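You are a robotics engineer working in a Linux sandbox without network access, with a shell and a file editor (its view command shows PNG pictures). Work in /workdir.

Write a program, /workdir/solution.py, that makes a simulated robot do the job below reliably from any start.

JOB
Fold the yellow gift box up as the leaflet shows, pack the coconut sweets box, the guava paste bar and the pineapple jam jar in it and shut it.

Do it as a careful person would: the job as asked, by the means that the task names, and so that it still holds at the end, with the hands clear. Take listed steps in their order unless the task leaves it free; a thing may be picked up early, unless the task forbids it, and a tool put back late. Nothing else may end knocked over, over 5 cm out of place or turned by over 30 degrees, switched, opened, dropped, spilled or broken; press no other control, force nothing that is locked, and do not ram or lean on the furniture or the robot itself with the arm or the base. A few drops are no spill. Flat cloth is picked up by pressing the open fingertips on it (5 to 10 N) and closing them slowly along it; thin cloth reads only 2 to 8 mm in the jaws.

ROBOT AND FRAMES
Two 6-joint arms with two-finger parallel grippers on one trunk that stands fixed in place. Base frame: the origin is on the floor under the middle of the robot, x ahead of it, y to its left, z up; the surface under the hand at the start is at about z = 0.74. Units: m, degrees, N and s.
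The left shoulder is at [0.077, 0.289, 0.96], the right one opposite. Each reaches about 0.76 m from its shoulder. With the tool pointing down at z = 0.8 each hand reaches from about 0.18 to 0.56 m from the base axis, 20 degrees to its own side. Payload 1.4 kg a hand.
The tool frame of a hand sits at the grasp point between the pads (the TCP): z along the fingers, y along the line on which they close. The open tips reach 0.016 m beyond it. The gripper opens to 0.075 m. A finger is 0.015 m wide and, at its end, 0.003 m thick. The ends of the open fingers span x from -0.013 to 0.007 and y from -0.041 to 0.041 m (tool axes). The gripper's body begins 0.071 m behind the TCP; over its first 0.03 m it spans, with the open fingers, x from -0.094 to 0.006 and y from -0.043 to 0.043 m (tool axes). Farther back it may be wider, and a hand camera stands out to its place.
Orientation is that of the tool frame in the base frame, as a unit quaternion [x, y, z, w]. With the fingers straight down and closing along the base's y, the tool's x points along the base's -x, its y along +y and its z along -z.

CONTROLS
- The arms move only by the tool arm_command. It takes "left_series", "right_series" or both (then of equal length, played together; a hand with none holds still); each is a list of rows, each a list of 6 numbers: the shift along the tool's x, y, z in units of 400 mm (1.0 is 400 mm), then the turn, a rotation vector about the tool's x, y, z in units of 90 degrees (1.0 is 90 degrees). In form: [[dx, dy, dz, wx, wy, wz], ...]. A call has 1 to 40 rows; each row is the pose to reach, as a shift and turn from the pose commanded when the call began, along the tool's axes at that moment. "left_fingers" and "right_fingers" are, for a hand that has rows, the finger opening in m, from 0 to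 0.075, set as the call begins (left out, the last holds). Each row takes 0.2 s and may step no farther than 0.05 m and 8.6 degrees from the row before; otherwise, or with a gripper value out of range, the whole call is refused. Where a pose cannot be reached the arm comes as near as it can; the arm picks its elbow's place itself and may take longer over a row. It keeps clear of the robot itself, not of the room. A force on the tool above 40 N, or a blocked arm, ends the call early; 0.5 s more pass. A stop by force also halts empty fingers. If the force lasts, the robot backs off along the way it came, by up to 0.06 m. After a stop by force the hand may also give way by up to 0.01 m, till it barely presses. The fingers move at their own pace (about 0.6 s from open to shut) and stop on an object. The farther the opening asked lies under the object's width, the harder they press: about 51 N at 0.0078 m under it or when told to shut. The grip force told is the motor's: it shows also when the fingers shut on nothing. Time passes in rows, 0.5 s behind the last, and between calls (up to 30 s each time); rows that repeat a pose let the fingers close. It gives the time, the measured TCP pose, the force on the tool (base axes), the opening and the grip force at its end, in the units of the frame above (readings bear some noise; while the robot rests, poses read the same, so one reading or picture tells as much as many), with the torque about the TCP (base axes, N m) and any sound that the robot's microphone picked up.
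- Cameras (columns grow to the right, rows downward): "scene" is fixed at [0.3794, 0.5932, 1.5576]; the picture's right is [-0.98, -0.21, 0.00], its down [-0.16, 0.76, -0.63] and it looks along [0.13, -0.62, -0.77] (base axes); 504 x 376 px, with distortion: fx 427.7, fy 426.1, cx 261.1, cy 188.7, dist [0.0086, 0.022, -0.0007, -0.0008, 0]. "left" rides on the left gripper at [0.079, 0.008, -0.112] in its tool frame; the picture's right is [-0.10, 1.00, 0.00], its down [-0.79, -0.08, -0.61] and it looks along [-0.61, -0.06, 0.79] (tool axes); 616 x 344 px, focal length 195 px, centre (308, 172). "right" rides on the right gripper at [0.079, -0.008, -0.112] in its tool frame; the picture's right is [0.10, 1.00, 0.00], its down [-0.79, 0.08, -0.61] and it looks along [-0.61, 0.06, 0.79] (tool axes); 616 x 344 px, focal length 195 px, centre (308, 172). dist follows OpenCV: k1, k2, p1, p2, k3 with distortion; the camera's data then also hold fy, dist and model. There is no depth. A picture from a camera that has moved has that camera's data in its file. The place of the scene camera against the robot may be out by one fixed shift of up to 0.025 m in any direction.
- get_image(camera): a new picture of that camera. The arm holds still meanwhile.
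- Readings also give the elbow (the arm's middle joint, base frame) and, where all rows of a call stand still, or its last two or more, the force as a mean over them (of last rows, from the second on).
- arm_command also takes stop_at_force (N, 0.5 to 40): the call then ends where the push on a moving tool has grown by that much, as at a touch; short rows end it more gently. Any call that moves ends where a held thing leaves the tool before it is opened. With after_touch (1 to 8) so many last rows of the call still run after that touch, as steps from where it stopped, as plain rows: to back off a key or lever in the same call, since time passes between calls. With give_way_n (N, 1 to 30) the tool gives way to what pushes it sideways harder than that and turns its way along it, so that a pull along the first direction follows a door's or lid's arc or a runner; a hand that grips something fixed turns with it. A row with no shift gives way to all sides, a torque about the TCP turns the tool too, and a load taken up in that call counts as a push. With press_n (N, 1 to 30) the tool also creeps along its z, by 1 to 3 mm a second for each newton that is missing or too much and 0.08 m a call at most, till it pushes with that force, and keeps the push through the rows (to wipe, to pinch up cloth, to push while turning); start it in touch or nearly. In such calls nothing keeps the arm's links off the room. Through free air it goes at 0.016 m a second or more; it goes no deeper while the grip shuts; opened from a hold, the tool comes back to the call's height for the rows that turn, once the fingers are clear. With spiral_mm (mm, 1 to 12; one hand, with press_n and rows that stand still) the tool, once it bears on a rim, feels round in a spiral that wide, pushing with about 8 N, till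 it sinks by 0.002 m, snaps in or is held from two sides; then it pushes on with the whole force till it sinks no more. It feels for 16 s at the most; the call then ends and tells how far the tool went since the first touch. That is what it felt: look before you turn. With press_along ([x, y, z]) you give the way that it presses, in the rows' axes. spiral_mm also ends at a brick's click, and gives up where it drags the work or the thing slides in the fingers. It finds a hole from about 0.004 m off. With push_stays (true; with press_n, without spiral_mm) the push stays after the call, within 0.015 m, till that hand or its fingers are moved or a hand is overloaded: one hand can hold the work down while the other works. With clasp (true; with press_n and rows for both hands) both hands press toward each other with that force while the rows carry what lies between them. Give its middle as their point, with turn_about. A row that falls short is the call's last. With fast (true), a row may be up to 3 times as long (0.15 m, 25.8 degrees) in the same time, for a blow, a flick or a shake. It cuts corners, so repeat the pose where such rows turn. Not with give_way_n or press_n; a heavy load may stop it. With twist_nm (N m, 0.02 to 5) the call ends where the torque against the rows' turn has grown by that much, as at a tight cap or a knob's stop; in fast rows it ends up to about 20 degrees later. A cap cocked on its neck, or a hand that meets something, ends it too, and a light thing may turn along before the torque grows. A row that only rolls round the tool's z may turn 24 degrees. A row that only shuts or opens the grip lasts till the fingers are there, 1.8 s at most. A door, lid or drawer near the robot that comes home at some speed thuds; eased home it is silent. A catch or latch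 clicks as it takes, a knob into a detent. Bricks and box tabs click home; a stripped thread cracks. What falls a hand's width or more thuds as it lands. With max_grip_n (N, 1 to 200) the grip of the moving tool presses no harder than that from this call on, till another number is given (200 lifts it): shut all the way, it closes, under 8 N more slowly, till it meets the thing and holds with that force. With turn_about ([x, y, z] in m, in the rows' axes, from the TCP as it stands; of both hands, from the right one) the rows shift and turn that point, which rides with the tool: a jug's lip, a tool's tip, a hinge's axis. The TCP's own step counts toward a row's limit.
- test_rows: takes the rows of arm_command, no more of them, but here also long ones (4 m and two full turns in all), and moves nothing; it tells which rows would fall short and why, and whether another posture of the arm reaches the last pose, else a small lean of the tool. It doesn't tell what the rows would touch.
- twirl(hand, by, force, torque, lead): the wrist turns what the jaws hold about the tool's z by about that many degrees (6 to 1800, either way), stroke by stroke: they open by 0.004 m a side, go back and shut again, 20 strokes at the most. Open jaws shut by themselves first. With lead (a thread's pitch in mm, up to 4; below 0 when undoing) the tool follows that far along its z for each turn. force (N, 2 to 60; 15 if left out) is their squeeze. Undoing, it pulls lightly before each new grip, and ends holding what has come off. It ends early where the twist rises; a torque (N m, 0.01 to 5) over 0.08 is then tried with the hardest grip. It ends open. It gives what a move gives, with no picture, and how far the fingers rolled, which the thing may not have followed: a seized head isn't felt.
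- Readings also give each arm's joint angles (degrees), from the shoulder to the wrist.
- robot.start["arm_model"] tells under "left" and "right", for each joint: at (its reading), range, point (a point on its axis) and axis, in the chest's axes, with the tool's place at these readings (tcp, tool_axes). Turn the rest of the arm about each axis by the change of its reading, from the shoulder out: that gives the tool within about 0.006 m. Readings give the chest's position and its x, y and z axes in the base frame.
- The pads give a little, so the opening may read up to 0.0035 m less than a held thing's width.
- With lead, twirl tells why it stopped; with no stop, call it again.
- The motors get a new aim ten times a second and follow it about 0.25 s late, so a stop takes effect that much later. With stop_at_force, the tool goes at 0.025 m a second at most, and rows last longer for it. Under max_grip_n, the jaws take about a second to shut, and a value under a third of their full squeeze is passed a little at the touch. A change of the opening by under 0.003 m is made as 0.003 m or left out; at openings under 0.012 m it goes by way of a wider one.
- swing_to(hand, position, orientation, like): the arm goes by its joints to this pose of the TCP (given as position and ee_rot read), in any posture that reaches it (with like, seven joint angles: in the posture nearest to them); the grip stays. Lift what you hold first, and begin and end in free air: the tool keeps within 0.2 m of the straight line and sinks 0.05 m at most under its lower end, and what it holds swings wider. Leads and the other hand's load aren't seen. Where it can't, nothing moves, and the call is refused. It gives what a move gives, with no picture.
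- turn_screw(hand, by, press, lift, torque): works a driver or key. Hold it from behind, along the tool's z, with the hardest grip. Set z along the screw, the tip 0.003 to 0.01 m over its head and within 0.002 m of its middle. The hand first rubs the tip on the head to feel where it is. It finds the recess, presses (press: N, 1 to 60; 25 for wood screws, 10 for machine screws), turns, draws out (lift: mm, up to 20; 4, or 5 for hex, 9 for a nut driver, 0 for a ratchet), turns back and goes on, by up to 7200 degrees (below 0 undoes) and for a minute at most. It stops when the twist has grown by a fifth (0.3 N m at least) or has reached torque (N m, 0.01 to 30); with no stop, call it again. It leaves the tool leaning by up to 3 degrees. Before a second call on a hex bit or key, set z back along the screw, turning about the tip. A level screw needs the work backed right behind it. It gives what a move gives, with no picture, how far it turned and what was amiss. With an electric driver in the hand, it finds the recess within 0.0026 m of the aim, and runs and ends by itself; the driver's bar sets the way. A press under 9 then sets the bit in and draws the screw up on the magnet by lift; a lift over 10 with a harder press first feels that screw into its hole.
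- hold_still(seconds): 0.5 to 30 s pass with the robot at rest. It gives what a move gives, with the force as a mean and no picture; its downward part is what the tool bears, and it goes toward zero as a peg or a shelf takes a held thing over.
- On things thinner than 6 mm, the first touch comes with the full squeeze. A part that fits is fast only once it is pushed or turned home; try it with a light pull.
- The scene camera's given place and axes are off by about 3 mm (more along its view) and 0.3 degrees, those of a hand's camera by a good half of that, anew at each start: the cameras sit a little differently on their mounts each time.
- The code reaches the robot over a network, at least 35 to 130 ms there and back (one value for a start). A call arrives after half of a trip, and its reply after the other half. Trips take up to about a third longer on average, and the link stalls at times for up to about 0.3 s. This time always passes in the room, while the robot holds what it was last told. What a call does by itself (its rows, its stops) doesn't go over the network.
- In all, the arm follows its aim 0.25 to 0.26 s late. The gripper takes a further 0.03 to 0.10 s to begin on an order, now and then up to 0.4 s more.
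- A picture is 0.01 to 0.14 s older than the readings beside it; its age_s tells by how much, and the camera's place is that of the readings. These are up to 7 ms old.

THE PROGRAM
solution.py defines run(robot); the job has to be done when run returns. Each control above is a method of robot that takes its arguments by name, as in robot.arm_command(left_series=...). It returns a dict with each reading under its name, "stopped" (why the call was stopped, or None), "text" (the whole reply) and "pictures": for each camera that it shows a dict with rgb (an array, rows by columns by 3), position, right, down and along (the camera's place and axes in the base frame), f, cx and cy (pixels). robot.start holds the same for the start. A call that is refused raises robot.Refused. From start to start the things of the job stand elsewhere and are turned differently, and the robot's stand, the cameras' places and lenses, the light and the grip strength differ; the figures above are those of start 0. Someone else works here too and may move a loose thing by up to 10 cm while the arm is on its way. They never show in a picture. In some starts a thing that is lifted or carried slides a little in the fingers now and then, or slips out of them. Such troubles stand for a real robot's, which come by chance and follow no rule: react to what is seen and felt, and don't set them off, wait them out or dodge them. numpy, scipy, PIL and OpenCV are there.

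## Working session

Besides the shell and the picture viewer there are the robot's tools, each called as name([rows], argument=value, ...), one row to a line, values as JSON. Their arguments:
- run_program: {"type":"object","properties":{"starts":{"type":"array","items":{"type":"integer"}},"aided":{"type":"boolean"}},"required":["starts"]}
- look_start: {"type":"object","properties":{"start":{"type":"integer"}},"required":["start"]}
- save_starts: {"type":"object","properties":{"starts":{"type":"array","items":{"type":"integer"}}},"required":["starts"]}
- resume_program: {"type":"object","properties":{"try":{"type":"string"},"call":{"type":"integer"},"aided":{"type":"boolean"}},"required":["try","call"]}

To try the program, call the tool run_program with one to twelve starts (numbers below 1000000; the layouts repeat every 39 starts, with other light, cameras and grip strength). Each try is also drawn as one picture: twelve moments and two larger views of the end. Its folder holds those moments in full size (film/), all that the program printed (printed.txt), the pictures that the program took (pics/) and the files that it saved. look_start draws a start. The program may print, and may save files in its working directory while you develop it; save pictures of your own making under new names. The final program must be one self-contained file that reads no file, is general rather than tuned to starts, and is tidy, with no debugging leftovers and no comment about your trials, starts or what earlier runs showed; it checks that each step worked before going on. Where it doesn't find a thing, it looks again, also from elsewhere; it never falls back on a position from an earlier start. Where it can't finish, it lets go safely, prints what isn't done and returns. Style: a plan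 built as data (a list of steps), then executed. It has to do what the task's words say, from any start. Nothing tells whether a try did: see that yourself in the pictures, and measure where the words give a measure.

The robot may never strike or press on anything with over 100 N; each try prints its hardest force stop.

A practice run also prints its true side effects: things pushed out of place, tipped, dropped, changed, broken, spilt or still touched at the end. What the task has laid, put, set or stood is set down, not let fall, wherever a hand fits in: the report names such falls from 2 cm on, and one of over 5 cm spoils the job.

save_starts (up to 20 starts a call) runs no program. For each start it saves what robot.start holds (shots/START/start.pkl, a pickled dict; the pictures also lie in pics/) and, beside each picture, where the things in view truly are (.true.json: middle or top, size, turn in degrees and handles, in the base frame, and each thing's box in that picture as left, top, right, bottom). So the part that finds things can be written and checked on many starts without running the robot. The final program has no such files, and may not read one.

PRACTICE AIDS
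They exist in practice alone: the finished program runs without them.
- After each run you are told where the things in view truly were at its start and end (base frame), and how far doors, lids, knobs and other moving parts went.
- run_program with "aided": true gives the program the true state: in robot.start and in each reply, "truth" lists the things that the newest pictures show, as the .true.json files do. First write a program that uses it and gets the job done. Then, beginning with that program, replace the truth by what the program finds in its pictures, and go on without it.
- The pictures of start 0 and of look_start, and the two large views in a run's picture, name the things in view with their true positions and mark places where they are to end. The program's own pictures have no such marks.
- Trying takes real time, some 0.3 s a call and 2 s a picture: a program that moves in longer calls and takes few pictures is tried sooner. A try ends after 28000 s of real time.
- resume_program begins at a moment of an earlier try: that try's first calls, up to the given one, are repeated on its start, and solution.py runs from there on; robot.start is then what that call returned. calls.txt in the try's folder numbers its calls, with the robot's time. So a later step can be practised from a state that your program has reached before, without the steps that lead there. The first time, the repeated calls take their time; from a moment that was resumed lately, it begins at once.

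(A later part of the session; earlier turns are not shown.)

View /workdir/v/a.png

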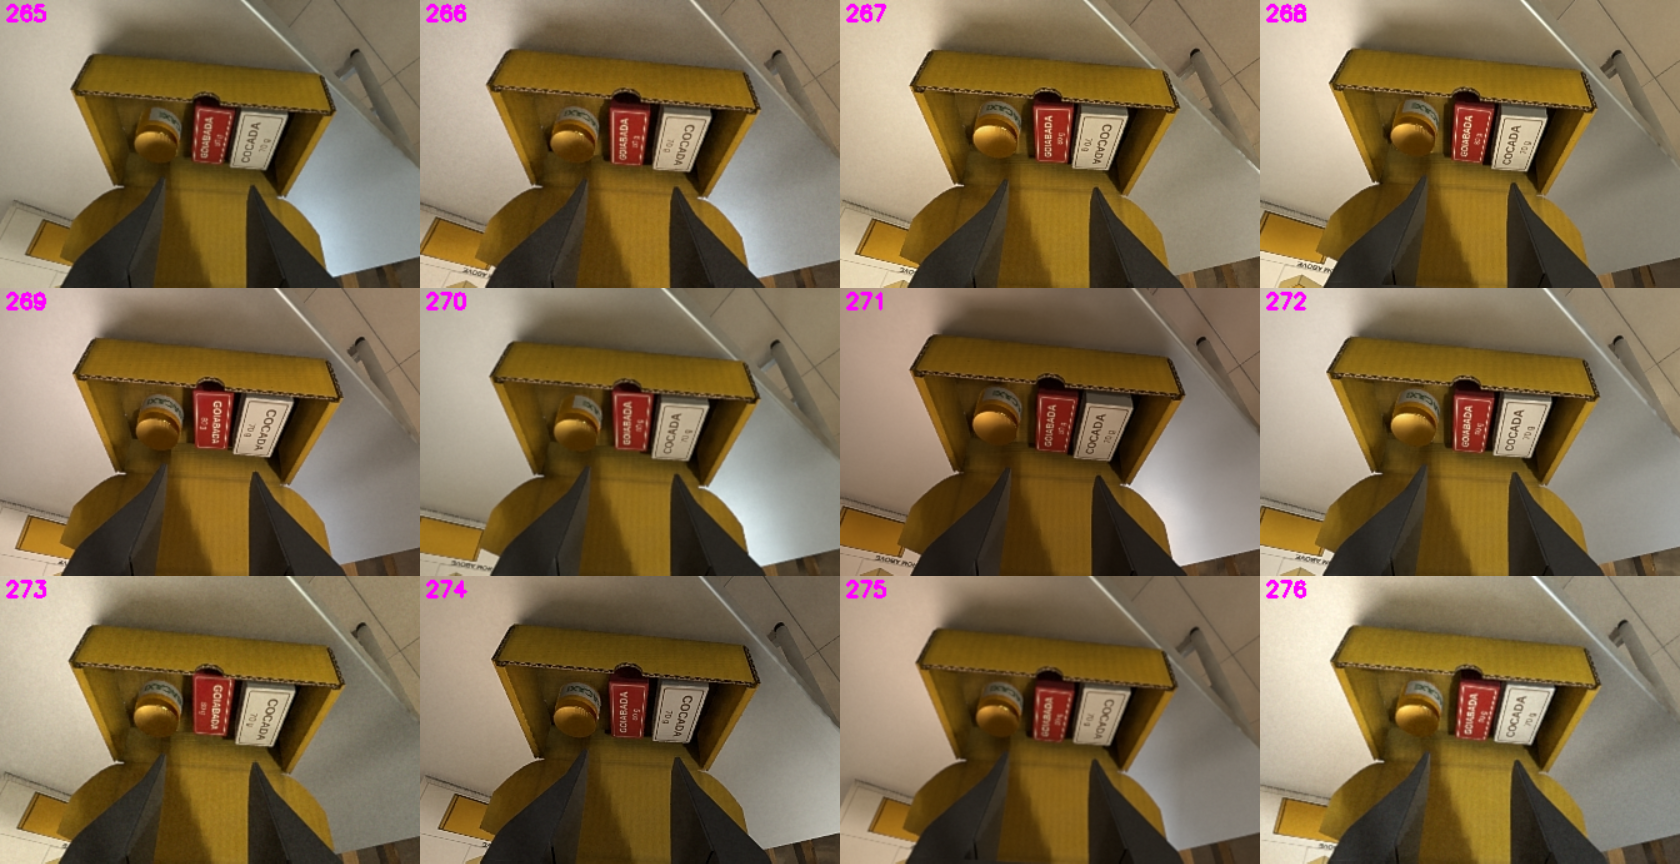

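View /workdir/v/b.png

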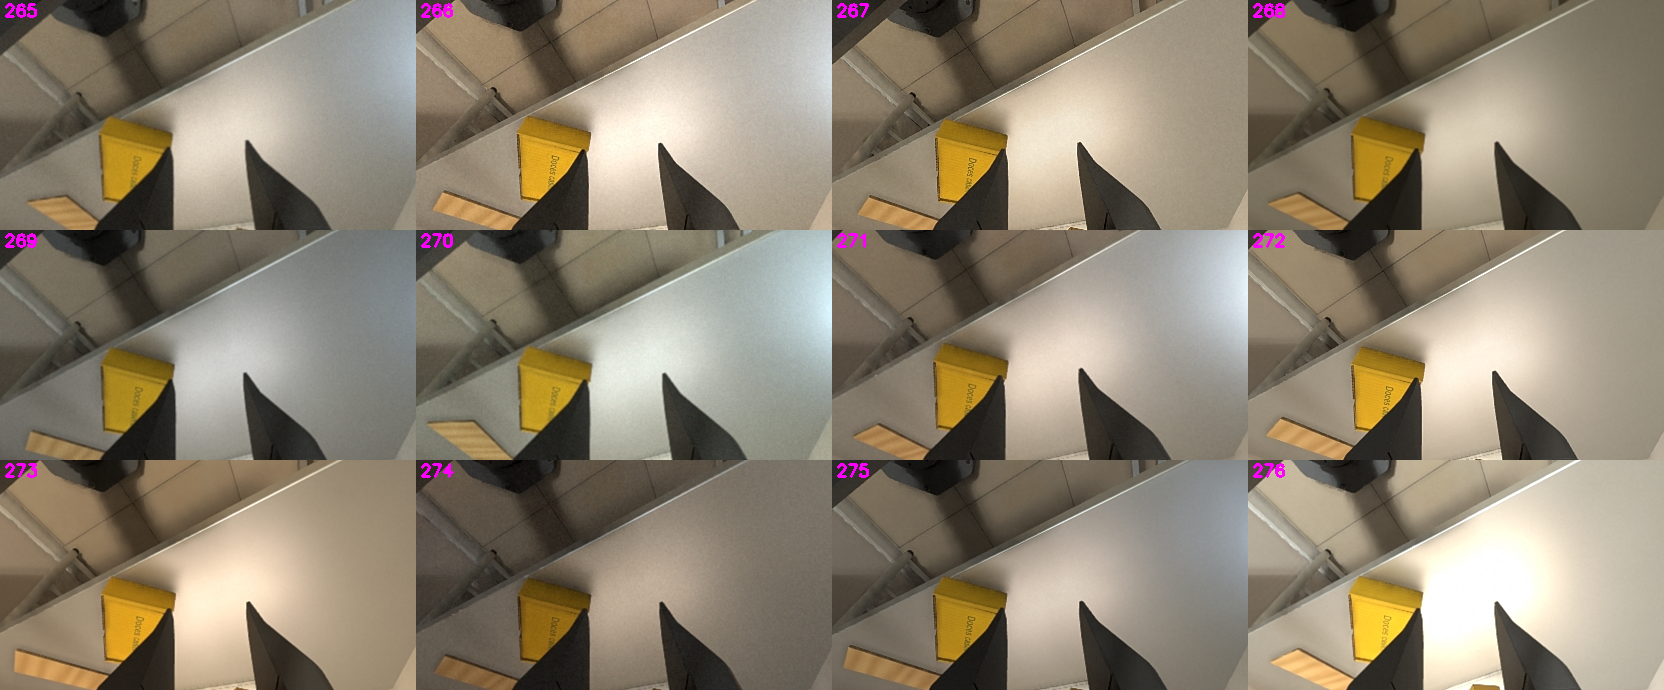

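run_program(starts=[277,278,279,280,281,282,283,284,285,286,287,288])

```text
start 277: the program ran to its end; ended at 963 s after 635 calls; force stops 0; side effects: none; picture: runs/113_start277/film.png
truly, at the start (base frame, m): yellow gift box middle [0.494, 0.11, 0.741], turned -69.0 degrees; coconut sweets box middle [0.615, -0.249, 0.765], turned -102.0 degrees; yellow gift box inside top [0.498, 0.112, 0.743], turned -69.0 degrees; guava paste bar middle [0.533, -0.227, 0.762], turned -102.0 degrees; pineapple jam jar middle [0.453, -0.206, 0.769], turned -105.0 degrees; yellow gift box right front ear middle [0.461, -0.03, 0.741], turned to -0.0 degrees (shut 90.0, open 0.0); sweets board middle [0.533, -0.227, 0.745], turned -105.0 degrees; yellow gift box front wall middle [0.417, 0.081, 0.741], turned to 0.0 degrees (shut 90.0, open 0.0); yellow gift box left front ear middle [0.376, 0.194, 0.741], turned to -0.0 degrees (shut 90.0, open 0.0); yellow gift box right inner wall middle [0.558, -0.059, 0.741], turned to 0.0 degrees (shut 90.0, open 0.0); yellow gift box right wall top middle [0.548, -0.033, 0.741], turned to 0.0 degrees (shut 90.0, open 0.0); yellow gift box right outer wall middle [0.538, -0.006, 0.741], turned to -0.0 degrees (shut 90.0, open 0.0); yellow gift box left outer wall middle [0.45, 0.226, 0.741], turned to -0.0 degrees (shut 90.0, open 0.0); yellow gift box left wall top middle [0.44, 0.253, 0.741], turned to 0.0 degrees (shut 90.0, open 0.0); yellow gift box left inner wall middle [0.43, 0.28, 0.741], turned to 0.0 degrees (shut 90.0, open 0.0); yellow gift box right back ear middle [0.612, 0.027, 0.741], turned to 0.0 degrees (shut 90.0, open 0.0)
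truly, at the end (base frame, m): yellow gift box left wall top middle [0.348, 0.187, 0.793], turned to 80.5 degrees (shut 90.0, open 0.0); yellow gift box left outer wall middle [0.345, 0.189, 0.767], turned to 89.5 degrees (shut 90.0, open 0.0); yellow gift box left inner wall middle [0.35, 0.184, 0.769], turned to 98.6 degrees (shut 90.0, open 0.0); yellow gift box left lid wing middle [0.353, 0.181, 0.772], turned to 88.8 degrees (shut 90.0, open 0.0); sweets board middle [0.533, -0.227, 0.745], turned -105.0 degrees; yellow gift box lid middle [0.414, 0.118, 0.79], turned to 91.0 degrees (shut 90.0, open 0.0); yellow gift box back wall middle [0.454, 0.156, 0.767], turned to 91.4 degrees (shut 90.0, open 0.0); yellow gift box front wall middle [0.372, 0.079, 0.767], turned to 89.1 degrees (shut 90.0, open 0.0); yellow gift box right wall top middle [0.479, 0.049, 0.793], turned to 80.4 degrees (shut 90.0, open 0.0); yellow gift box right outer wall middle [0.481, 0.047, 0.767], turned to 89.5 degrees (shut 90.0, open 0.0); yellow gift box right lid wing middle [0.473, 0.054, 0.772], turned to 88.8 degrees (shut 90.0, open 0.0); yellow gift box right inner wall middle [0.477, 0.052, 0.769], turned to 98.7 degrees (shut 90.0, open 0.0)
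truly, parts that move: yellow gift box right front ear turns from 90 (shut) to 0 (open) degrees: -0 at the start, -0 to 151.5 on the way, 89.5 at the end; yellow gift box front wall turns from 90 (shut) to 0 (open) degrees: 0 at the start, 0 to 95.5 on the way, 89.1 at the end; yellow gift box left front ear turns from 90 (shut) to 0 (open) degrees: -0 at the start, -0 to 160 on the way, 89.5 at the end; yellow gift box right inner wall turns from 90 (shut) to 0 (open) degrees: 0 at the start, 0 to 109.1 on the way, 98.7 at the end; yellow gift box right wall top turns from 90 (shut) to 0 (open) degrees: 0 at the start, 0 to 98.8 on the way, 80.4 at the end; yellow gift box right outer wall turns from 90 (shut) to 0 (open) degrees: -0 at the start, -0.6 to 90.5 on the way, 89.5 at the end; yellow gift box left outer wall turns from 90 (shut) to 0 (open) degrees: -0 at the start, -0 to 90.5 on the way, 89.5 at the end; yellow gift box left wall top turns from 90 (shut) to 0 (open) degrees: 0 at the start, 0 to 98.7 on the way, 80.5 at the end
The box is folded, packed and shut.

start 278: the program ran to its end; ended at 972 s after 646 calls; force stops 0; side effects: none; picture: runs/113_start278/film.png
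truly, at the start (base frame, m): yellow gift box middle [0.481, 0.155, 0.741], turned -67.0 degrees; coconut sweets box middle [0.566, -0.196, 0.765], turned -74.0 degrees; yellow gift box inside top [0.485, 0.156, 0.743], turned -67.0 degrees; guava paste bar middle [0.483, -0.215, 0.762], turned -74.0 degrees; pineapple jam jar middle [0.403, -0.234, 0.769], turned -77.0 degrees; sweets board middle [0.483, -0.215, 0.745], turned -77.0 degrees; yellow gift box left front ear middle [0.36, 0.234, 0.741], turned to -0.0 degrees (shut 90.0, open 0.0); yellow gift box front wall middle [0.406, 0.123, 0.741], turned to 0.0 degrees (shut 90.0, open 0.0); yellow gift box right front ear middle [0.453, 0.013, 0.741], turned to -0.0 degrees (shut 90.0, open 0.0); yellow gift box left outer wall middle [0.433, 0.269, 0.741], turned to -0.0 degrees (shut 90.0, open 0.0); yellow gift box left wall top middle [0.422, 0.296, 0.741], turned to 0.0 degrees (shut 90.0, open 0.0); yellow gift box left inner wall middle [0.411, 0.322, 0.741], turned to 0.0 degrees (shut 90.0, open 0.0); yellow gift box right inner wall middle [0.551, -0.012, 0.741], turned to 0.0 degrees (shut 90.0, open 0.0); yellow gift box right wall top middle [0.54, 0.014, 0.741], turned to 0.0 degrees (shut 90.0, open 0.0); yellow gift box right outer wall middle [0.529, 0.04, 0.741], turned to -0.0 degrees (shut 90.0, open 0.0); yellow gift box left back ear middle [0.509, 0.296, 0.741], turned to 0.0 degrees (shut 90.0, open 0.0)
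truly, at the end (base frame, m): yellow gift box left wall top middle [0.361, 0.183, 0.793], turned to 81.9 degrees (shut 90.0, open 0.0); yellow gift box left outer wall middle [0.359, 0.185, 0.767], turned to 89.5 degrees (shut 90.0, open 0.0); yellow gift box left inner wall middle [0.364, 0.18, 0.768], turned to 97.3 degrees (shut 90.0, open 0.0); sweets board middle [0.483, -0.215, 0.745], turned -77.0 degrees; yellow gift box lid middle [0.426, 0.113, 0.79], turned to 90.8 degrees (shut 90.0, open 0.0); yellow gift box front wall middle [0.384, 0.074, 0.767], turned to 89.1 degrees (shut 90.0, open 0.0); yellow gift box right wall top middle [0.49, 0.043, 0.793], turned to 80.2 degrees (shut 90.0, open 0.0); yellow gift box right outer wall middle [0.493, 0.041, 0.767], turned to 89.5 degrees (shut 90.0, open 0.0); yellow gift box right inner wall middle [0.488, 0.046, 0.769], turned to 98.8 degrees (shut 90.0, open 0.0)
truly, parts that move: yellow gift box left front ear turns from 90 (shut) to 0 (open) degrees: -0 at the start, -0 to 160 on the way, 89.5 at the end; yellow gift box front wall turns from 90 (shut) to 0 (open) degrees: 0 at the start, 0 to 95.5 on the way, 89.1 at the end; yellow gift box right front ear turns from 90 (shut) to 0 (open) degrees: -0 at the start, -0 to 156.2 on the way, 89.5 at the end; yellow gift box left outer wall turns from 90 (shut) to 0 (open) degrees: -0 at the start, -0 to 90.5 on the way, 89.5 at the end; yellow gift box left wall top turns from 90 (shut) to 0 (open) degrees: 0 at the start, 0 to 98.4 on the way, 81.9 at the end; yellow gift box left inner wall turns from 90 (shut) to 0 (open) degrees: 0 at the start, 0 to 109.3 on the way, 97.3 at the end; yellow gift box right inner wall turns from 90 (shut) to 0 (open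) degrees: 0 at the start, 0 to 109.5 on the way, 98.8 at the end; yellow gift box right wall top turns from 90 (shut) to 0 (open) degrees: 0 at the start, 0 to 98.7 on the way, 80.2 at the end
pack the coconut sweets box: the coconut sweets box is no longer in its place
pack the coconut sweets box: the move was stopped: stopped in row 18 (right hand): the held thing left the tool; the commanded pose is now the measured one
The box is folded, packed and shut.

start 279: the program ran to its end; ended at 926 s after 607 calls; force stops 0; side effects: none; picture: runs/113_start279/film.png
truly, at the start (base frame, m): yellow gift box middle [0.48, 0.069, 0.741], turned -105.0 degrees; coconut sweets box middle [0.566, -0.212, 0.765], turned -77.0 degrees; yellow gift box inside top [0.484, 0.068, 0.743], turned -105.0 degrees; guava paste bar middle [0.483, -0.228, 0.762], turned -77.0 degrees; pineapple jam jar middle [0.402, -0.243, 0.769], turned -80.0 degrees; yellow gift box right front ear middle [0.371, -0.025, 0.741], turned to -0.0 degrees (shut 90.0, open 0.0); yellow gift box front wall middle [0.402, 0.09, 0.741], turned to 0.0 degrees (shut 90.0, open 0.0); sweets board middle [0.483, -0.228, 0.745], turned -80.0 degrees; yellow gift box right inner wall middle [0.432, -0.106, 0.741], turned to 0.0 degrees (shut 90.0, open 0.0); yellow gift box right wall top middle [0.44, -0.079, 0.741], turned to 0.0 degrees (shut 90.0, open 0.0); yellow gift box right outer wall middle [0.447, -0.051, 0.741], turned to -0.0 degrees (shut 90.0, open 0.0); yellow gift box left front ear middle [0.434, 0.205, 0.741], turned to -0.0 degrees (shut 90.0, open 0.0); yellow gift box right back ear middle [0.526, -0.068, 0.741], turned to 0.0 degrees (shut 90.0,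 open 0.0); yellow gift box left outer wall middle [0.513, 0.188, 0.741], turned to -0.0 degrees (shut 90.0, open 0.0); yellow gift box back wall middle [0.56, 0.047, 0.741], turned to -0.0 degrees (shut 90.0, open 0.0); yellow gift box left wall top middle [0.521, 0.216, 0.741], turned to 0.0 degrees (shut 90.0, open 0.0)
truly, at the end (base frame, m): yellow gift box left wall top middle [0.35, 0.196, 0.793], turned to 82.9 degrees (shut 90.0, open 0.0); yellow gift box left outer wall middle [0.347, 0.198, 0.767], turned to 89.5 degrees (shut 90.0, open 0.0); yellow gift box left inner wall middle [0.352, 0.193, 0.768], turned to 96.3 degrees (shut 90.0, open 0.0); sweets board middle [0.483, -0.228, 0.745], turned -80.0 degrees; yellow gift box lid middle [0.416, 0.127, 0.79], turned to 90.7 degrees (shut 90.0, open 0.0); yellow gift box back wall middle [0.456, 0.166, 0.767], turned to 91.4 degrees (shut 90.0, open 0.0); yellow gift box front wall middle [0.375, 0.088, 0.767], turned to 89.1 degrees (shut 90.0, open 0.0); yellow gift box right wall top middle [0.482, 0.059, 0.793], turned to 80.3 degrees (shut 90.0, open 0.0); yellow gift box right outer wall middle [0.485, 0.057, 0.767], turned to 89.5 degrees (shut 90.0, open 0.0); yellow gift box right inner wall middle [0.48, 0.062, 0.769], turned to 98.8 degrees (shut 90.0, open 0.0)
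truly, parts that move: yellow gift box right front ear turns from 90 (shut) to 0 (open) degrees: -0 at the start, -0 to 160.9 on the way, 89.5 at the end; yellow gift box front wall turns from 90 (shut) to 0 (open) degrees: 0 at the start, 0 to 96.6 on the way, 89.1 at the end; yellow gift box right inner wall turns from 90 (shut) to 0 (open) degrees: 0 at the start, 0 to 102.6 on the way, 98.8 at the end; yellow gift box right wall top turns from 90 (shut) to 0 (open) degrees: 0 at the start, 0 to 99 on the way, 80.3 at the end; yellow gift box right outer wall turns from 90 (shut) to 0 (open) degrees: -0 at the start, -0.6 to 90.5 on the way, 89.5 at the end; yellow gift box left front ear turns from 90 (shut) to 0 (open) degrees: -0 at the start, -0 to 160.1 on the way, 89.5 at the end; yellow gift box right back ear turns from 90 (shut) to 0 (open) degrees: 0 at the start, -32.3 to 155.3 on the way, 89.5 at the end; yellow gift box left outer wall turns from 90 (shut) to 0 (open) degrees: -0 at the start, -0 to 90.5 on the way, 89.5 at the end
The box is folded, packed and shut.

start 280: the program ran to its end; ended at 977 s after 629 calls; force stops 0; side effects: none; picture: runs/113_start280/film.png
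truly, at the start (base frame, m): yellow gift box middle [0.481, 0.098, 0.741], turned -84.0 degrees; coconut sweets box middle [0.59, -0.188, 0.765], turned -86.0 degrees; yellow gift box inside top [0.485, 0.099, 0.743], turned -84.0 degrees; guava paste bar middle [0.505, -0.188, 0.762], turned -86.0 degrees; pineapple jam jar middle [0.423, -0.189, 0.769], turned -89.0 degrees; yellow gift box front wall middle [0.399, 0.09, 0.741], turned to 0.0 degrees (shut 90.0, open 0.0); yellow gift box left front ear middle [0.389, 0.209, 0.741], turned to -0.0 degrees (shut 90.0, open 0.0); yellow gift box right front ear middle [0.412, -0.029, 0.741], turned to -0.0 degrees (shut 90.0, open 0.0); yellow gift box left outer wall middle [0.469, 0.222, 0.741], turned to -0.0 degrees (shut 90.0, open 0.0); yellow gift box left wall top middle [0.466, 0.25, 0.741], turned to 0.0 degrees (shut 90.0, open 0.0); sweets board middle [0.505, -0.188, 0.745], turned -89.0 degrees; yellow gift box left inner wall middle [0.463, 0.278, 0.741], turned to 0.0 degrees (shut 90.0, open 0.0); yellow gift box right inner wall middle [0.498, -0.082, 0.741], turned to 0.0 degrees (shut 90.0, open 0.0); yellow gift box right outer wall middle [0.493, -0.025, 0.741], turned to -0.0 degrees (shut 90.0, open 0.0); yellow gift box right wall top middle [0.496, -0.054, 0.741], turned to 0.0 degrees (shut 90.0, open 0.0); yellow gift box back wall middle [0.563, 0.106, 0.741], turned to -0.0 degrees (shut 90.0, open 0.0)
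truly, at the end (base frame, m): yellow gift box left wall top middle [0.349, 0.194, 0.793], turned to 81.0 degrees (shut 90.0, open 0.0); yellow gift box left outer wall middle [0.346, 0.197, 0.767], turned to 89.5 degrees (shut 90.0, open 0.0); yellow gift box left inner wall middle [0.351, 0.192, 0.769], turned to 98.1 degrees (shut 90.0, open 0.0); sweets board middle [0.505, -0.188, 0.745], turned -89.0 degrees; yellow gift box lid middle [0.416, 0.127, 0.79], turned to 90.9 degrees (shut 90.0, open 0.0); yellow gift box front wall middle [0.376, 0.087, 0.767], turned to 89.1 degrees (shut 90.0, open 0.0); yellow gift box right wall top middle [0.484, 0.06, 0.793], turned to 80.4 degrees (shut 90.0, open 0.0); yellow gift box right outer wall middle [0.486, 0.058, 0.767], turned to 89.5 degrees (shut 90.0, open 0.0); yellow gift box right inner wall middle [0.481, 0.063, 0.769], turned to 98.7 degrees (shut 90.0, open 0.0)
truly, parts that move: yellow gift box front wall turns from 90 (shut) to 0 (open) degrees: 0 at the start, 0 to 94.9 on the way, 89.1 at the end; yellow gift box left front ear turns from 90 (shut) to 0 (open) degrees: -0 at the start, -0 to 156.5 on the way, 89.5 at the end; yellow gift box right front ear turns from 90 (shut) to 0 (open) degrees: -0 at the start, -0 to 155.1 on the way, 89.5 at the end; yellow gift box left outer wall turns from 90 (shut) to 0 (open) degrees: -0 at the start, -0 to 90.5 on the way, 89.5 at the end; yellow gift box left wall top turns from 90 (shut) to 0 (open) degrees: 0 at the start, 0 to 98.4 on the way, 81 at the end; yellow gift box left inner wall turns from 90 (shut) to 0 (open) degrees: 0 at the start, 0 to 108.8 on the way, 98.1 at the end; yellow gift box right inner wall turns from 90 (shut) to 0 (open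) degrees: 0 at the start, 0 to 110.2 on the way, 98.7 at the end; yellow gift box right outer wall turns from 90 (shut) to 0 (open) degrees: -0 at the start, -0.5 to 90.5 on the way, 89.5 at the end
The box is folded, packed and shut.

start 281: the program ran to its end; ended at 955 s after 634 calls; force stops 0; side effects: none; picture: runs/113_start281/film.png
truly, at the start (base frame, m): yellow gift box middle [0.459, 0.046, 0.741], turned -62.0 degrees; coconut sweets box middle [0.563, -0.251, 0.765], turned -102.0 degrees; yellow gift box inside top [0.463, 0.048, 0.743], turned -62.0 degrees; guava paste bar middle [0.481, -0.229, 0.762], turned -102.0 degrees; pineapple jam jar middle [0.402, -0.207, 0.769], turned -105.0 degrees; yellow gift box left front ear middle [0.332, 0.114, 0.741], turned to -0.0 degrees (shut 90.0, open 0.0); yellow gift box front wall middle [0.387, 0.008, 0.741], turned to 0.0 degrees (shut 90.0, open 0.0); yellow gift box left outer wall middle [0.401, 0.156, 0.741], turned to -0.0 degrees (shut 90.0, open 0.0); sweets board middle [0.481, -0.229, 0.745], turned -105.0 degrees; yellow gift box left wall top middle [0.388, 0.181, 0.741], turned to 0.0 degrees (shut 90.0, open 0.0); yellow gift box right front ear middle [0.443, -0.097, 0.741], turned to -0.0 degrees (shut 90.0, open 0.0); yellow gift box left inner wall middle [0.375, 0.206, 0.741], turned to 0.0 degrees (shut 90.0, open 0.0); yellow gift box right inner wall middle [0.544, -0.114, 0.741], turned to 0.0 degrees (shut 90.0, open 0.0); yellow gift box right wall top middle [0.53, -0.089, 0.741], turned to 0.0 degrees (shut 90.0, open 0.0); yellow gift box left back ear middle [0.475, 0.19, 0.741], turned to 0.0 degrees (shut 90.0, open 0.0); yellow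 gift box right outer wall middle [0.517, -0.064, 0.741], turned to -0.0 degrees (shut 90.0, open 0.0)
truly, at the end (base frame, m): yellow gift box left wall top middle [0.341, 0.196, 0.793], turned to 81.1 degrees (shut 90.0, open 0.0); yellow gift box left outer wall middle [0.339, 0.198, 0.767], turned to 89.5 degrees (shut 90.0, open 0.0); yellow gift box left inner wall middle [0.344, 0.193, 0.769], turned to 98.0 degrees (shut 90.0, open 0.0); sweets board middle [0.481, -0.229, 0.745], turned -105.0 degrees; yellow gift box lid middle [0.407, 0.127, 0.79], turned to 90.7 degrees (shut 90.0, open 0.0); yellow gift box back wall middle [0.447, 0.166, 0.767], turned to 91.4 degrees (shut 90.0, open 0.0); yellow gift box front wall middle [0.366, 0.088, 0.767], turned to 89.1 degrees (shut 90.0, open 0.0); yellow gift box right wall top middle [0.473, 0.058, 0.793], turned to 80.7 degrees (shut 90.0, open 0.0); yellow gift box right outer wall middle [0.475, 0.056, 0.767], turned to 89.5 degrees (shut 90.0, open 0.0); yellow gift box right inner wall middle [0.471, 0.061, 0.769], turned to 98.4 degrees (shut 90.0, open 0.0)
truly, parts that move: yellow gift box left front ear turns from 90 (shut) to 0 (open) degrees: -0 at the start, -0 to 159.1 on the way, 89.5 at the end; yellow gift box front wall turns from 90 (shut) to 0 (open) degrees: 0 at the start, 0 to 95.7 on the way, 89.1 at the end; yellow gift box left outer wall turns from 90 (shut) to 0 (open) degrees: -0 at the start, -0 to 91.3 on the way, 89.5 at the end; yellow gift box left wall top turns from 90 (shut) to 0 (open) degrees: 0 at the start, 0 to 92.5 on the way, 81.1 at the end; yellow gift box right front ear turns from 90 (shut) to 0 (open) degrees: -0 at the start, -0 to 155.7 on the way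, 89.5 at the end; yellow gift box left inner wall turns from 90 (shut) to 0 (open) degrees: 0 at the start, 0 to 111.8 on the way, 98 at the end; yellow gift box right inner wall turns from 90 (shut) to 0 (open) degrees: 0 at the start, 0 to 110.2 on the way, 98.4 at the end; yellow gift box right wall top turns from 90 (shut) to 0 (open) degrees: 0 at the start, 0 to 98.7 on the way, 80.7 at the end
The box is folded, packed and shut.

start 282: the program ran to its end; ended at 164 s after 114 calls; force stops 0; side effects: none; picture: runs/113_start282/film.png
truly, at the start (base frame, m): yellow gift box middle [0.483, 0.131, 0.741], turned -88.0 degrees; coconut sweets box middle [0.582, -0.184, 0.765], turned -68.0 degrees; yellow gift box inside top [0.487, 0.131, 0.743], turned -88.0 degrees; guava paste bar middle [0.502, -0.211, 0.762], turned -68.0 degrees; pineapple jam jar middle [0.424, -0.237, 0.769], turned -71.0 degrees; yellow gift box front wall middle [0.401, 0.128, 0.741], turned to 0.0 degrees (shut 90.0, open 0.0); yellow gift box right front ear middle [0.406, 0.009, 0.741], turned to -0.0 degrees (shut 90.0, open 0.0); yellow gift box left front ear middle [0.398, 0.248, 0.741], turned to -0.0 degrees (shut 90.0, open 0.0); yellow gift box right outer wall middle [0.486, 0.007, 0.741], turned to -0.0 degrees (shut 90.0, open 0.0); yellow gift box right wall top middle [0.487, -0.022, 0.741], turned to 0.0 degrees (shut 90.0, open 0.0); yellow gift box left outer wall middle [0.479, 0.255, 0.741], turned to -0.0 degrees (shut 90.0, open 0.0); yellow gift box right inner wall middle [0.488, -0.05, 0.741], turned to 0.0 degrees (shut 90.0, open 0.0); yellow gift box left wall top middle [0.478, 0.284, 0.741], turned to 0.0 degrees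 (shut 90.0, open 0.0); yellow gift box back wall middle [0.565, 0.133, 0.741], turned to -0.0 degrees (shut 90.0, open 0.0); yellow gift box right back ear middle [0.567, 0.014, 0.741], turned to 0.0 degrees (shut 90.0, open 0.0); yellow gift box left inner wall middle [0.477, 0.312, 0.741], turned to 0.0 degrees (shut 90.0, open 0.0)
truly, at the end (base frame, m): yellow gift box middle [0.39, 0.125, 0.742], turned -89.0 degrees; coconut sweets box middle [0.582, -0.184, 0.765], turned -68.0 degrees; yellow gift box inside top [0.394, 0.125, 0.743], turned -89.0 degrees; guava paste bar middle [0.502, -0.211, 0.762], turned -68.0 degrees; pineapple jam jar middle [0.424, -0.237, 0.769], turned -71.0 degrees; yellow gift box left front ear middle [0.313, 0.243, 0.757], turned to 0.0 degrees (shut 90.0, open 0.0); yellow gift box left inner wall middle [0.387, 0.306, 0.742], turned to 0.0 degrees (shut 90.0, open 0.0); yellow gift box left wall top middle [0.387, 0.278, 0.742], turned to 0.0 degrees (shut 90.0, open 0.0); yellow gift box left outer wall middle [0.388, 0.249, 0.742], turned to -0.0 degrees (shut 90.0, open 0.0); sweets board middle [0.502, -0.211, 0.745], turned -71.0 degrees; yellow gift box right inner wall middle [0.394, -0.056, 0.742], turned to -0.0 degrees (shut 90.0, open 0.0); yellow gift box right wall top middle [0.394, -0.028, 0.742], turned to -0.0 degrees (shut 90.0, open 0.0); yellow gift box left back ear middle [0.469, 0.246, 0.742], turned to 0.0 degrees (shut 90.0, open 0.0); yellow gift box front wall middle [0.315, 0.124, 0.758], turned to 40.8 degrees (shut 90.0, open 0.0); yellow gift box right front ear middle [0.318, 0.004, 0.757], turned to 0.0 degrees (shut 90.0, open 0.0); yellow gift box right outer wall middle [0.393, 0.001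, 0.742], turned to 0.6 degrees (shut 90.0, open 0.0)
truly, parts that move: yellow gift box front wall turns from 90 (shut) to 0 (open) degrees: 0 at the start, 0 to 74.9 on the way, 40.8 at the end; yellow gift box right front ear turns from 90 (shut) to 0 (open) degrees: -0 at the start, -0 to -0 on the way, 0 at the end; yellow gift box left front ear turns from 90 (shut) to 0 (open) degrees: -0 at the start, -0 to -0 on the way, 0 at the end; yellow gift box right outer wall turns from 90 (shut) to 0 (open) degrees: -0 at the start, -0 to 0.7 on the way, 0.6 at the end; yellow gift box right wall top turns from 90 (shut) to 0 (open) degrees: 0 at the start, 0 to 0 on the way, -0 at the end; yellow gift box left outer wall turns from 90 (shut) to 0 (open) degrees: -0 at the start, -0 to 0.1 on the way, -0 at the end; yellow gift box right inner wall turns from 90 (shut) to 0 (open) degrees: 0 at the start, 0 to 0 on the way, -0 at the end; yellow gift box left wall top turns from 90 (shut) to 0 (open) degrees: 0 at the start, 0 to 0 on the way, 0 at the end
raise the front wall: the move was stopped: out of reach
raise the back wall: the left arm can't reach [0.299 0.109 0.834]
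raise the back wall: the left arm can't reach [0.3   0.109 0.833]
raise the back wall: the left arm can't reach [0.3   0.109 0.834]
Not done: raise the back wall; turn the box toward the robot; fold the right back ear in; fold the right front ear in; fold the left back ear in; fold the left front ear in; raise the left wall; lock the left wall; raise the right wall; lock the right wall; pack the coconut sweets box; pack the guava paste bar; pack the pineapple jam jar; turn the box back; fold the right wing in; fold the left wing in; fold the tuck flap; shut the lid; press the lid home

start 283: the program ran to its end; ended at 982 s after 632 calls; force stops 1, the hardest at 40 N; side effects: none; picture: runs/113_start283/film.png
truly, at the start (base frame, m): yellow gift box middle [0.411, 0.068, 0.741], turned -86.0 degrees; coconut sweets box middle [0.607, -0.214, 0.765], turned -85.0 degrees; yellow gift box inside top [0.415, 0.068, 0.743], turned -86.0 degrees; guava paste bar middle [0.522, -0.217, 0.762], turned -85.0 degrees; pineapple jam jar middle [0.44, -0.219, 0.769], turned -88.0 degrees; yellow gift box front wall middle [0.329, 0.062, 0.741], turned to 0.0 degrees (shut 90.0, open 0.0); yellow gift box left front ear middle [0.322, 0.181, 0.741], turned to -0.0 degrees (shut 90.0, open 0.0); yellow gift box left outer wall middle [0.402, 0.192, 0.741], turned to -0.0 degrees (shut 90.0, open 0.0); yellow gift box right inner wall middle [0.423, -0.113, 0.741], turned to 0.0 degrees (shut 90.0, open 0.0); yellow gift box left wall top middle [0.4, 0.22, 0.741], turned to 0.0 degrees (shut 90.0, open 0.0); sweets board middle [0.522, -0.217, 0.745], turned -88.0 degrees; yellow gift box right front ear middle [0.339, -0.057, 0.741],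 turned to -0.0 degrees (shut 90.0, open 0.0); yellow gift box left inner wall middle [0.398, 0.249, 0.741], turned to 0.0 degrees (shut 90.0, open 0.0); yellow gift box right wall top middle [0.421, -0.085, 0.741], turned to 0.0 degrees (shut 90.0, open 0.0); yellow gift box back wall middle [0.493, 0.074, 0.741], turned to -0.0 degrees (shut 90.0, open 0.0); yellow gift box left back ear middle [0.483, 0.193, 0.741], turned to 0.0 degrees (shut 90.0, open 0.0)
truly, at the end (base frame, m): yellow gift box left wall top middle [0.341, 0.199, 0.793], turned to 81.1 degrees (shut 90.0, open 0.0); yellow gift box left outer wall middle [0.339, 0.202, 0.767], turned to 89.5 degrees (shut 90.0, open 0.0); yellow gift box left inner wall middle [0.344, 0.196, 0.769], turned to 98.0 degrees (shut 90.0, open 0.0); yellow gift box left lid wing middle [0.347, 0.193, 0.772], turned to 88.8 degrees (shut 90.0, open 0.0); sweets board middle [0.522, -0.217, 0.745], turned -88.0 degrees; yellow gift box lid middle [0.408, 0.131, 0.79], turned to 91.0 degrees (shut 90.0, open 0.0); yellow gift box back wall middle [0.448, 0.17, 0.767], turned to 91.4 degrees (shut 90.0, open 0.0); yellow gift box front wall middle [0.367, 0.091, 0.767], turned to 89.1 degrees (shut 90.0, open 0.0); yellow gift box right wall top middle [0.475, 0.063, 0.793], turned to 80.7 degrees (shut 90.0, open 0.0); yellow gift box right outer wall middle [0.477, 0.061, 0.767], turned to 89.5 degrees (shut 90.0, open 0.0); yellow gift box right lid wing middle [0.469, 0.069, 0.772], turned to 89.6 degrees (shut 90.0, open 0.0); yellow gift box right inner wall middle [0.472, 0.066, 0.769], turned to 98.4 degrees (shut 90.0, open 0.0)
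truly, parts that move: yellow gift box front wall turns from 90 (shut) to 0 (open) degrees: 0 at the start, 0 to 95.2 on the way, 89.1 at the end; yellow gift box left front ear turns from 90 (shut) to 0 (open) degrees: -0 at the start, -0 to 156.6 on the way, 89.5 at the end; yellow gift box left outer wall turns from 90 (shut) to 0 (open) degrees: -0 at the start, -0 to 90.6 on the way, 89.5 at the end; yellow gift box right inner wall turns from 90 (shut) to 0 (open) degrees: 0 at the start, 0 to 100.6 on the way, 98.4 at the end; yellow gift box left wall top turns from 90 (shut) to 0 (open) degrees: 0 at the start, 0 to 91.6 on the way, 81.1 at the end; yellow gift box right front ear turns from 90 (shut) to 0 (open) degrees: -0 at the start, -0 to 157.3 on the way, 89.5 at the end; yellow gift box left inner wall turns from 90 (shut) to 0 (open) degrees: 0 at the start, 0 to 109.8 on the way, 98 at the end; yellow gift box right wall top turns from 90 (shut) to 0 (open) degrees: 0 at the start, 0 to 98.7 on the way, 80.7 at the end
pack the pineapple jam jar: the move was stopped: stopped in row 5 (right hand): the held thing left the tool; the commanded pose is now the measured one
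The box is folded, packed and shut.

start 284: the program ran to its end; ended at 975 s after 625 calls; force stops 0; side effects: none; picture: runs/113_start284/film.png
truly, at the start (base frame, m): yellow gift box middle [0.458, 0.094, 0.741], turned -80.0 degrees; coconut sweets box middle [0.603, -0.145, 0.765], turned -55.0 degrees; yellow gift box inside top [0.462, 0.095, 0.743], turned -80.0 degrees; guava paste bar middle [0.531, -0.19, 0.762], turned -55.0 degrees; pineapple jam jar middle [0.462, -0.234, 0.769], turned -58.0 degrees; yellow gift box front wall middle [0.378, 0.08, 0.741], turned to 0.0 degrees (shut 90.0, open 0.0); yellow gift box left front ear middle [0.358, 0.197, 0.741], turned to -0.0 degrees (shut 90.0, open 0.0); yellow gift box right front ear middle [0.399, -0.038, 0.741], turned to -0.0 degrees (shut 90.0, open 0.0); yellow gift box right inner wall middle [0.49, -0.085, 0.741], turned to 0.0 degrees (shut 90.0, open 0.0); sweets board middle [0.531, -0.19, 0.745], turned -58.0 degrees; yellow gift box right wall top middle [0.485, -0.057, 0.741], turned to 0.0 degrees (shut 90.0, open 0.0); yellow gift box left outer wall middle [0.436, 0.216, 0.741], turned to -0.0 degrees (shut 90.0, open 0.0); yellow gift box right outer wall middle [0.48, -0.028, 0.741], turned to -0.0 degrees (shut 90.0, open 0.0); yellow gift box left wall top middle [0.431, 0.244, 0.741], turned to 0.0 degrees (shut 90.0, open 0.0); yellow gift box left inner wall middle [0.426, 0.272, 0.741], turned to 0.0 degrees (shut 90.0, open 0.0); yellow gift box back wall middle [0.539, 0.108, 0.741], turned to -0.0 degrees (shut 90.0, open 0.0)
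truly, at the end (base frame, m): yellow gift box left wall top middle [0.345, 0.185, 0.793], turned to 82.2 degrees (shut 90.0, open 0.0); yellow gift box left outer wall middle [0.343, 0.187, 0.767], turned to 89.5 degrees (shut 90.0, open 0.0); yellow gift box left inner wall middle [0.348, 0.182, 0.768], turned to 96.9 degrees (shut 90.0, open 0.0); yellow gift box left lid wing middle [0.35, 0.179, 0.772], turned to 88.8 degrees (shut 90.0, open 0.0); sweets board middle [0.531, -0.19, 0.745], turned -58.0 degrees; yellow gift box lid middle [0.411, 0.116, 0.79], turned to 90.9 degrees (shut 90.0, open 0.0); yellow gift box back wall middle [0.451, 0.154, 0.767], turned to 91.4 degrees (shut 90.0, open 0.0); yellow gift box front wall middle [0.369, 0.076, 0.767], turned to 89.1 degrees (shut 90.0, open 0.0); yellow gift box right wall top middle [0.476, 0.047, 0.793], turned to 81.0 degrees (shut 90.0, open 0.0); yellow gift box right outer wall middle [0.479, 0.044, 0.767], turned to 89.5 degrees (shut 90.0, open 0.0); yellow gift box right inner wall middle [0.474, 0.049, 0.769], turned to 98.1 degrees (shut 90.0, open 0.0)
truly, parts that move: yellow gift box front wall turns from 90 (shut) to 0 (open) degrees: 0 at the start, 0 to 95.3 on the way, 89.1 at the end; yellow gift box left front ear turns from 90 (shut) to 0 (open) degrees: -0 at the start, -0 to 160 on the way, 89.5 at the end; yellow gift box right front ear turns from 90 (shut) to 0 (open) degrees: -0 at the start, -0 to 154.5 on the way, 89.5 at the end; yellow gift box right inner wall turns from 90 (shut) to 0 (open) degrees: 0 at the start, 0 to 105.9 on the way, 98.1 at the end; yellow gift box right wall top turns from 90 (shut) to 0 (open) degrees: 0 at the start, 0 to 98.6 on the way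, 81 at the end; yellow gift box left outer wall turns from 90 (shut) to 0 (open) degrees: -0 at the start, -0 to 90.5 on the way, 89.5 at the end; yellow gift box right outer wall turns from 90 (shut) to 0 (open) degrees: -0 at the start, -0.5 to 90.5 on the way, 89.5 at the end; yellow gift box left wall top turns from 90 (shut) to 0 (open) degrees: 0 at the start, 0 to 98.8 on the way, 82.2 at the end
The box is folded, packed and shut.

start 285: the program ran to its end; ended at 942 s after 630 calls; force stops 0; side effects: none; picture: runs/113_start285/film.png
truly, at the start (base frame, m): yellow gift box middle [0.461, 0.097, 0.741], turned -100.0 degrees; coconut sweets box middle [0.585, -0.217, 0.765], turned -87.0 degrees; yellow gift box inside top [0.465, 0.097, 0.743], turned -100.0 degrees; guava paste bar middle [0.5, -0.216, 0.762], turned -87.0 degrees; pineapple jam jar middle [0.418, -0.216, 0.769], turned -90.0 degrees; yellow gift box right front ear middle [0.36, -0.006, 0.741], turned to -0.0 degrees (shut 90.0, open 0.0); yellow gift box front wall middle [0.381, 0.112, 0.741], turned to 0.0 degrees (shut 90.0, open 0.0); sweets board middle [0.5, -0.216, 0.745], turned -90.0 degrees; yellow gift box right inner wall middle [0.429, -0.081, 0.741], turned to 0.0 degrees (shut 90.0, open 0.0); yellow gift box right wall top middle [0.434, -0.053, 0.741], turned to 0.0 degrees (shut 90.0, open 0.0); yellow gift box right outer wall middle [0.439, -0.025, 0.741], turned to -0.0 degrees (shut 90.0, open 0.0); yellow gift box left front ear middle [0.403, 0.23, 0.741], turned to -0.0 degrees (shut 90.0, open 0.0); yellow gift box right back ear middle [0.519, -0.035, 0.741], turned to 0.0 degrees (shut 90.0, open 0.0); yellow gift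 box left outer wall middle [0.483, 0.219, 0.741], turned to -0.0 degrees (shut 90.0, open 0.0); yellow gift box back wall middle [0.542, 0.083, 0.741], turned to -0.0 degrees (shut 90.0, open 0.0); yellow gift box left wall top middle [0.489, 0.248, 0.741], turned to 0.0 degrees (shut 90.0, open 0.0)
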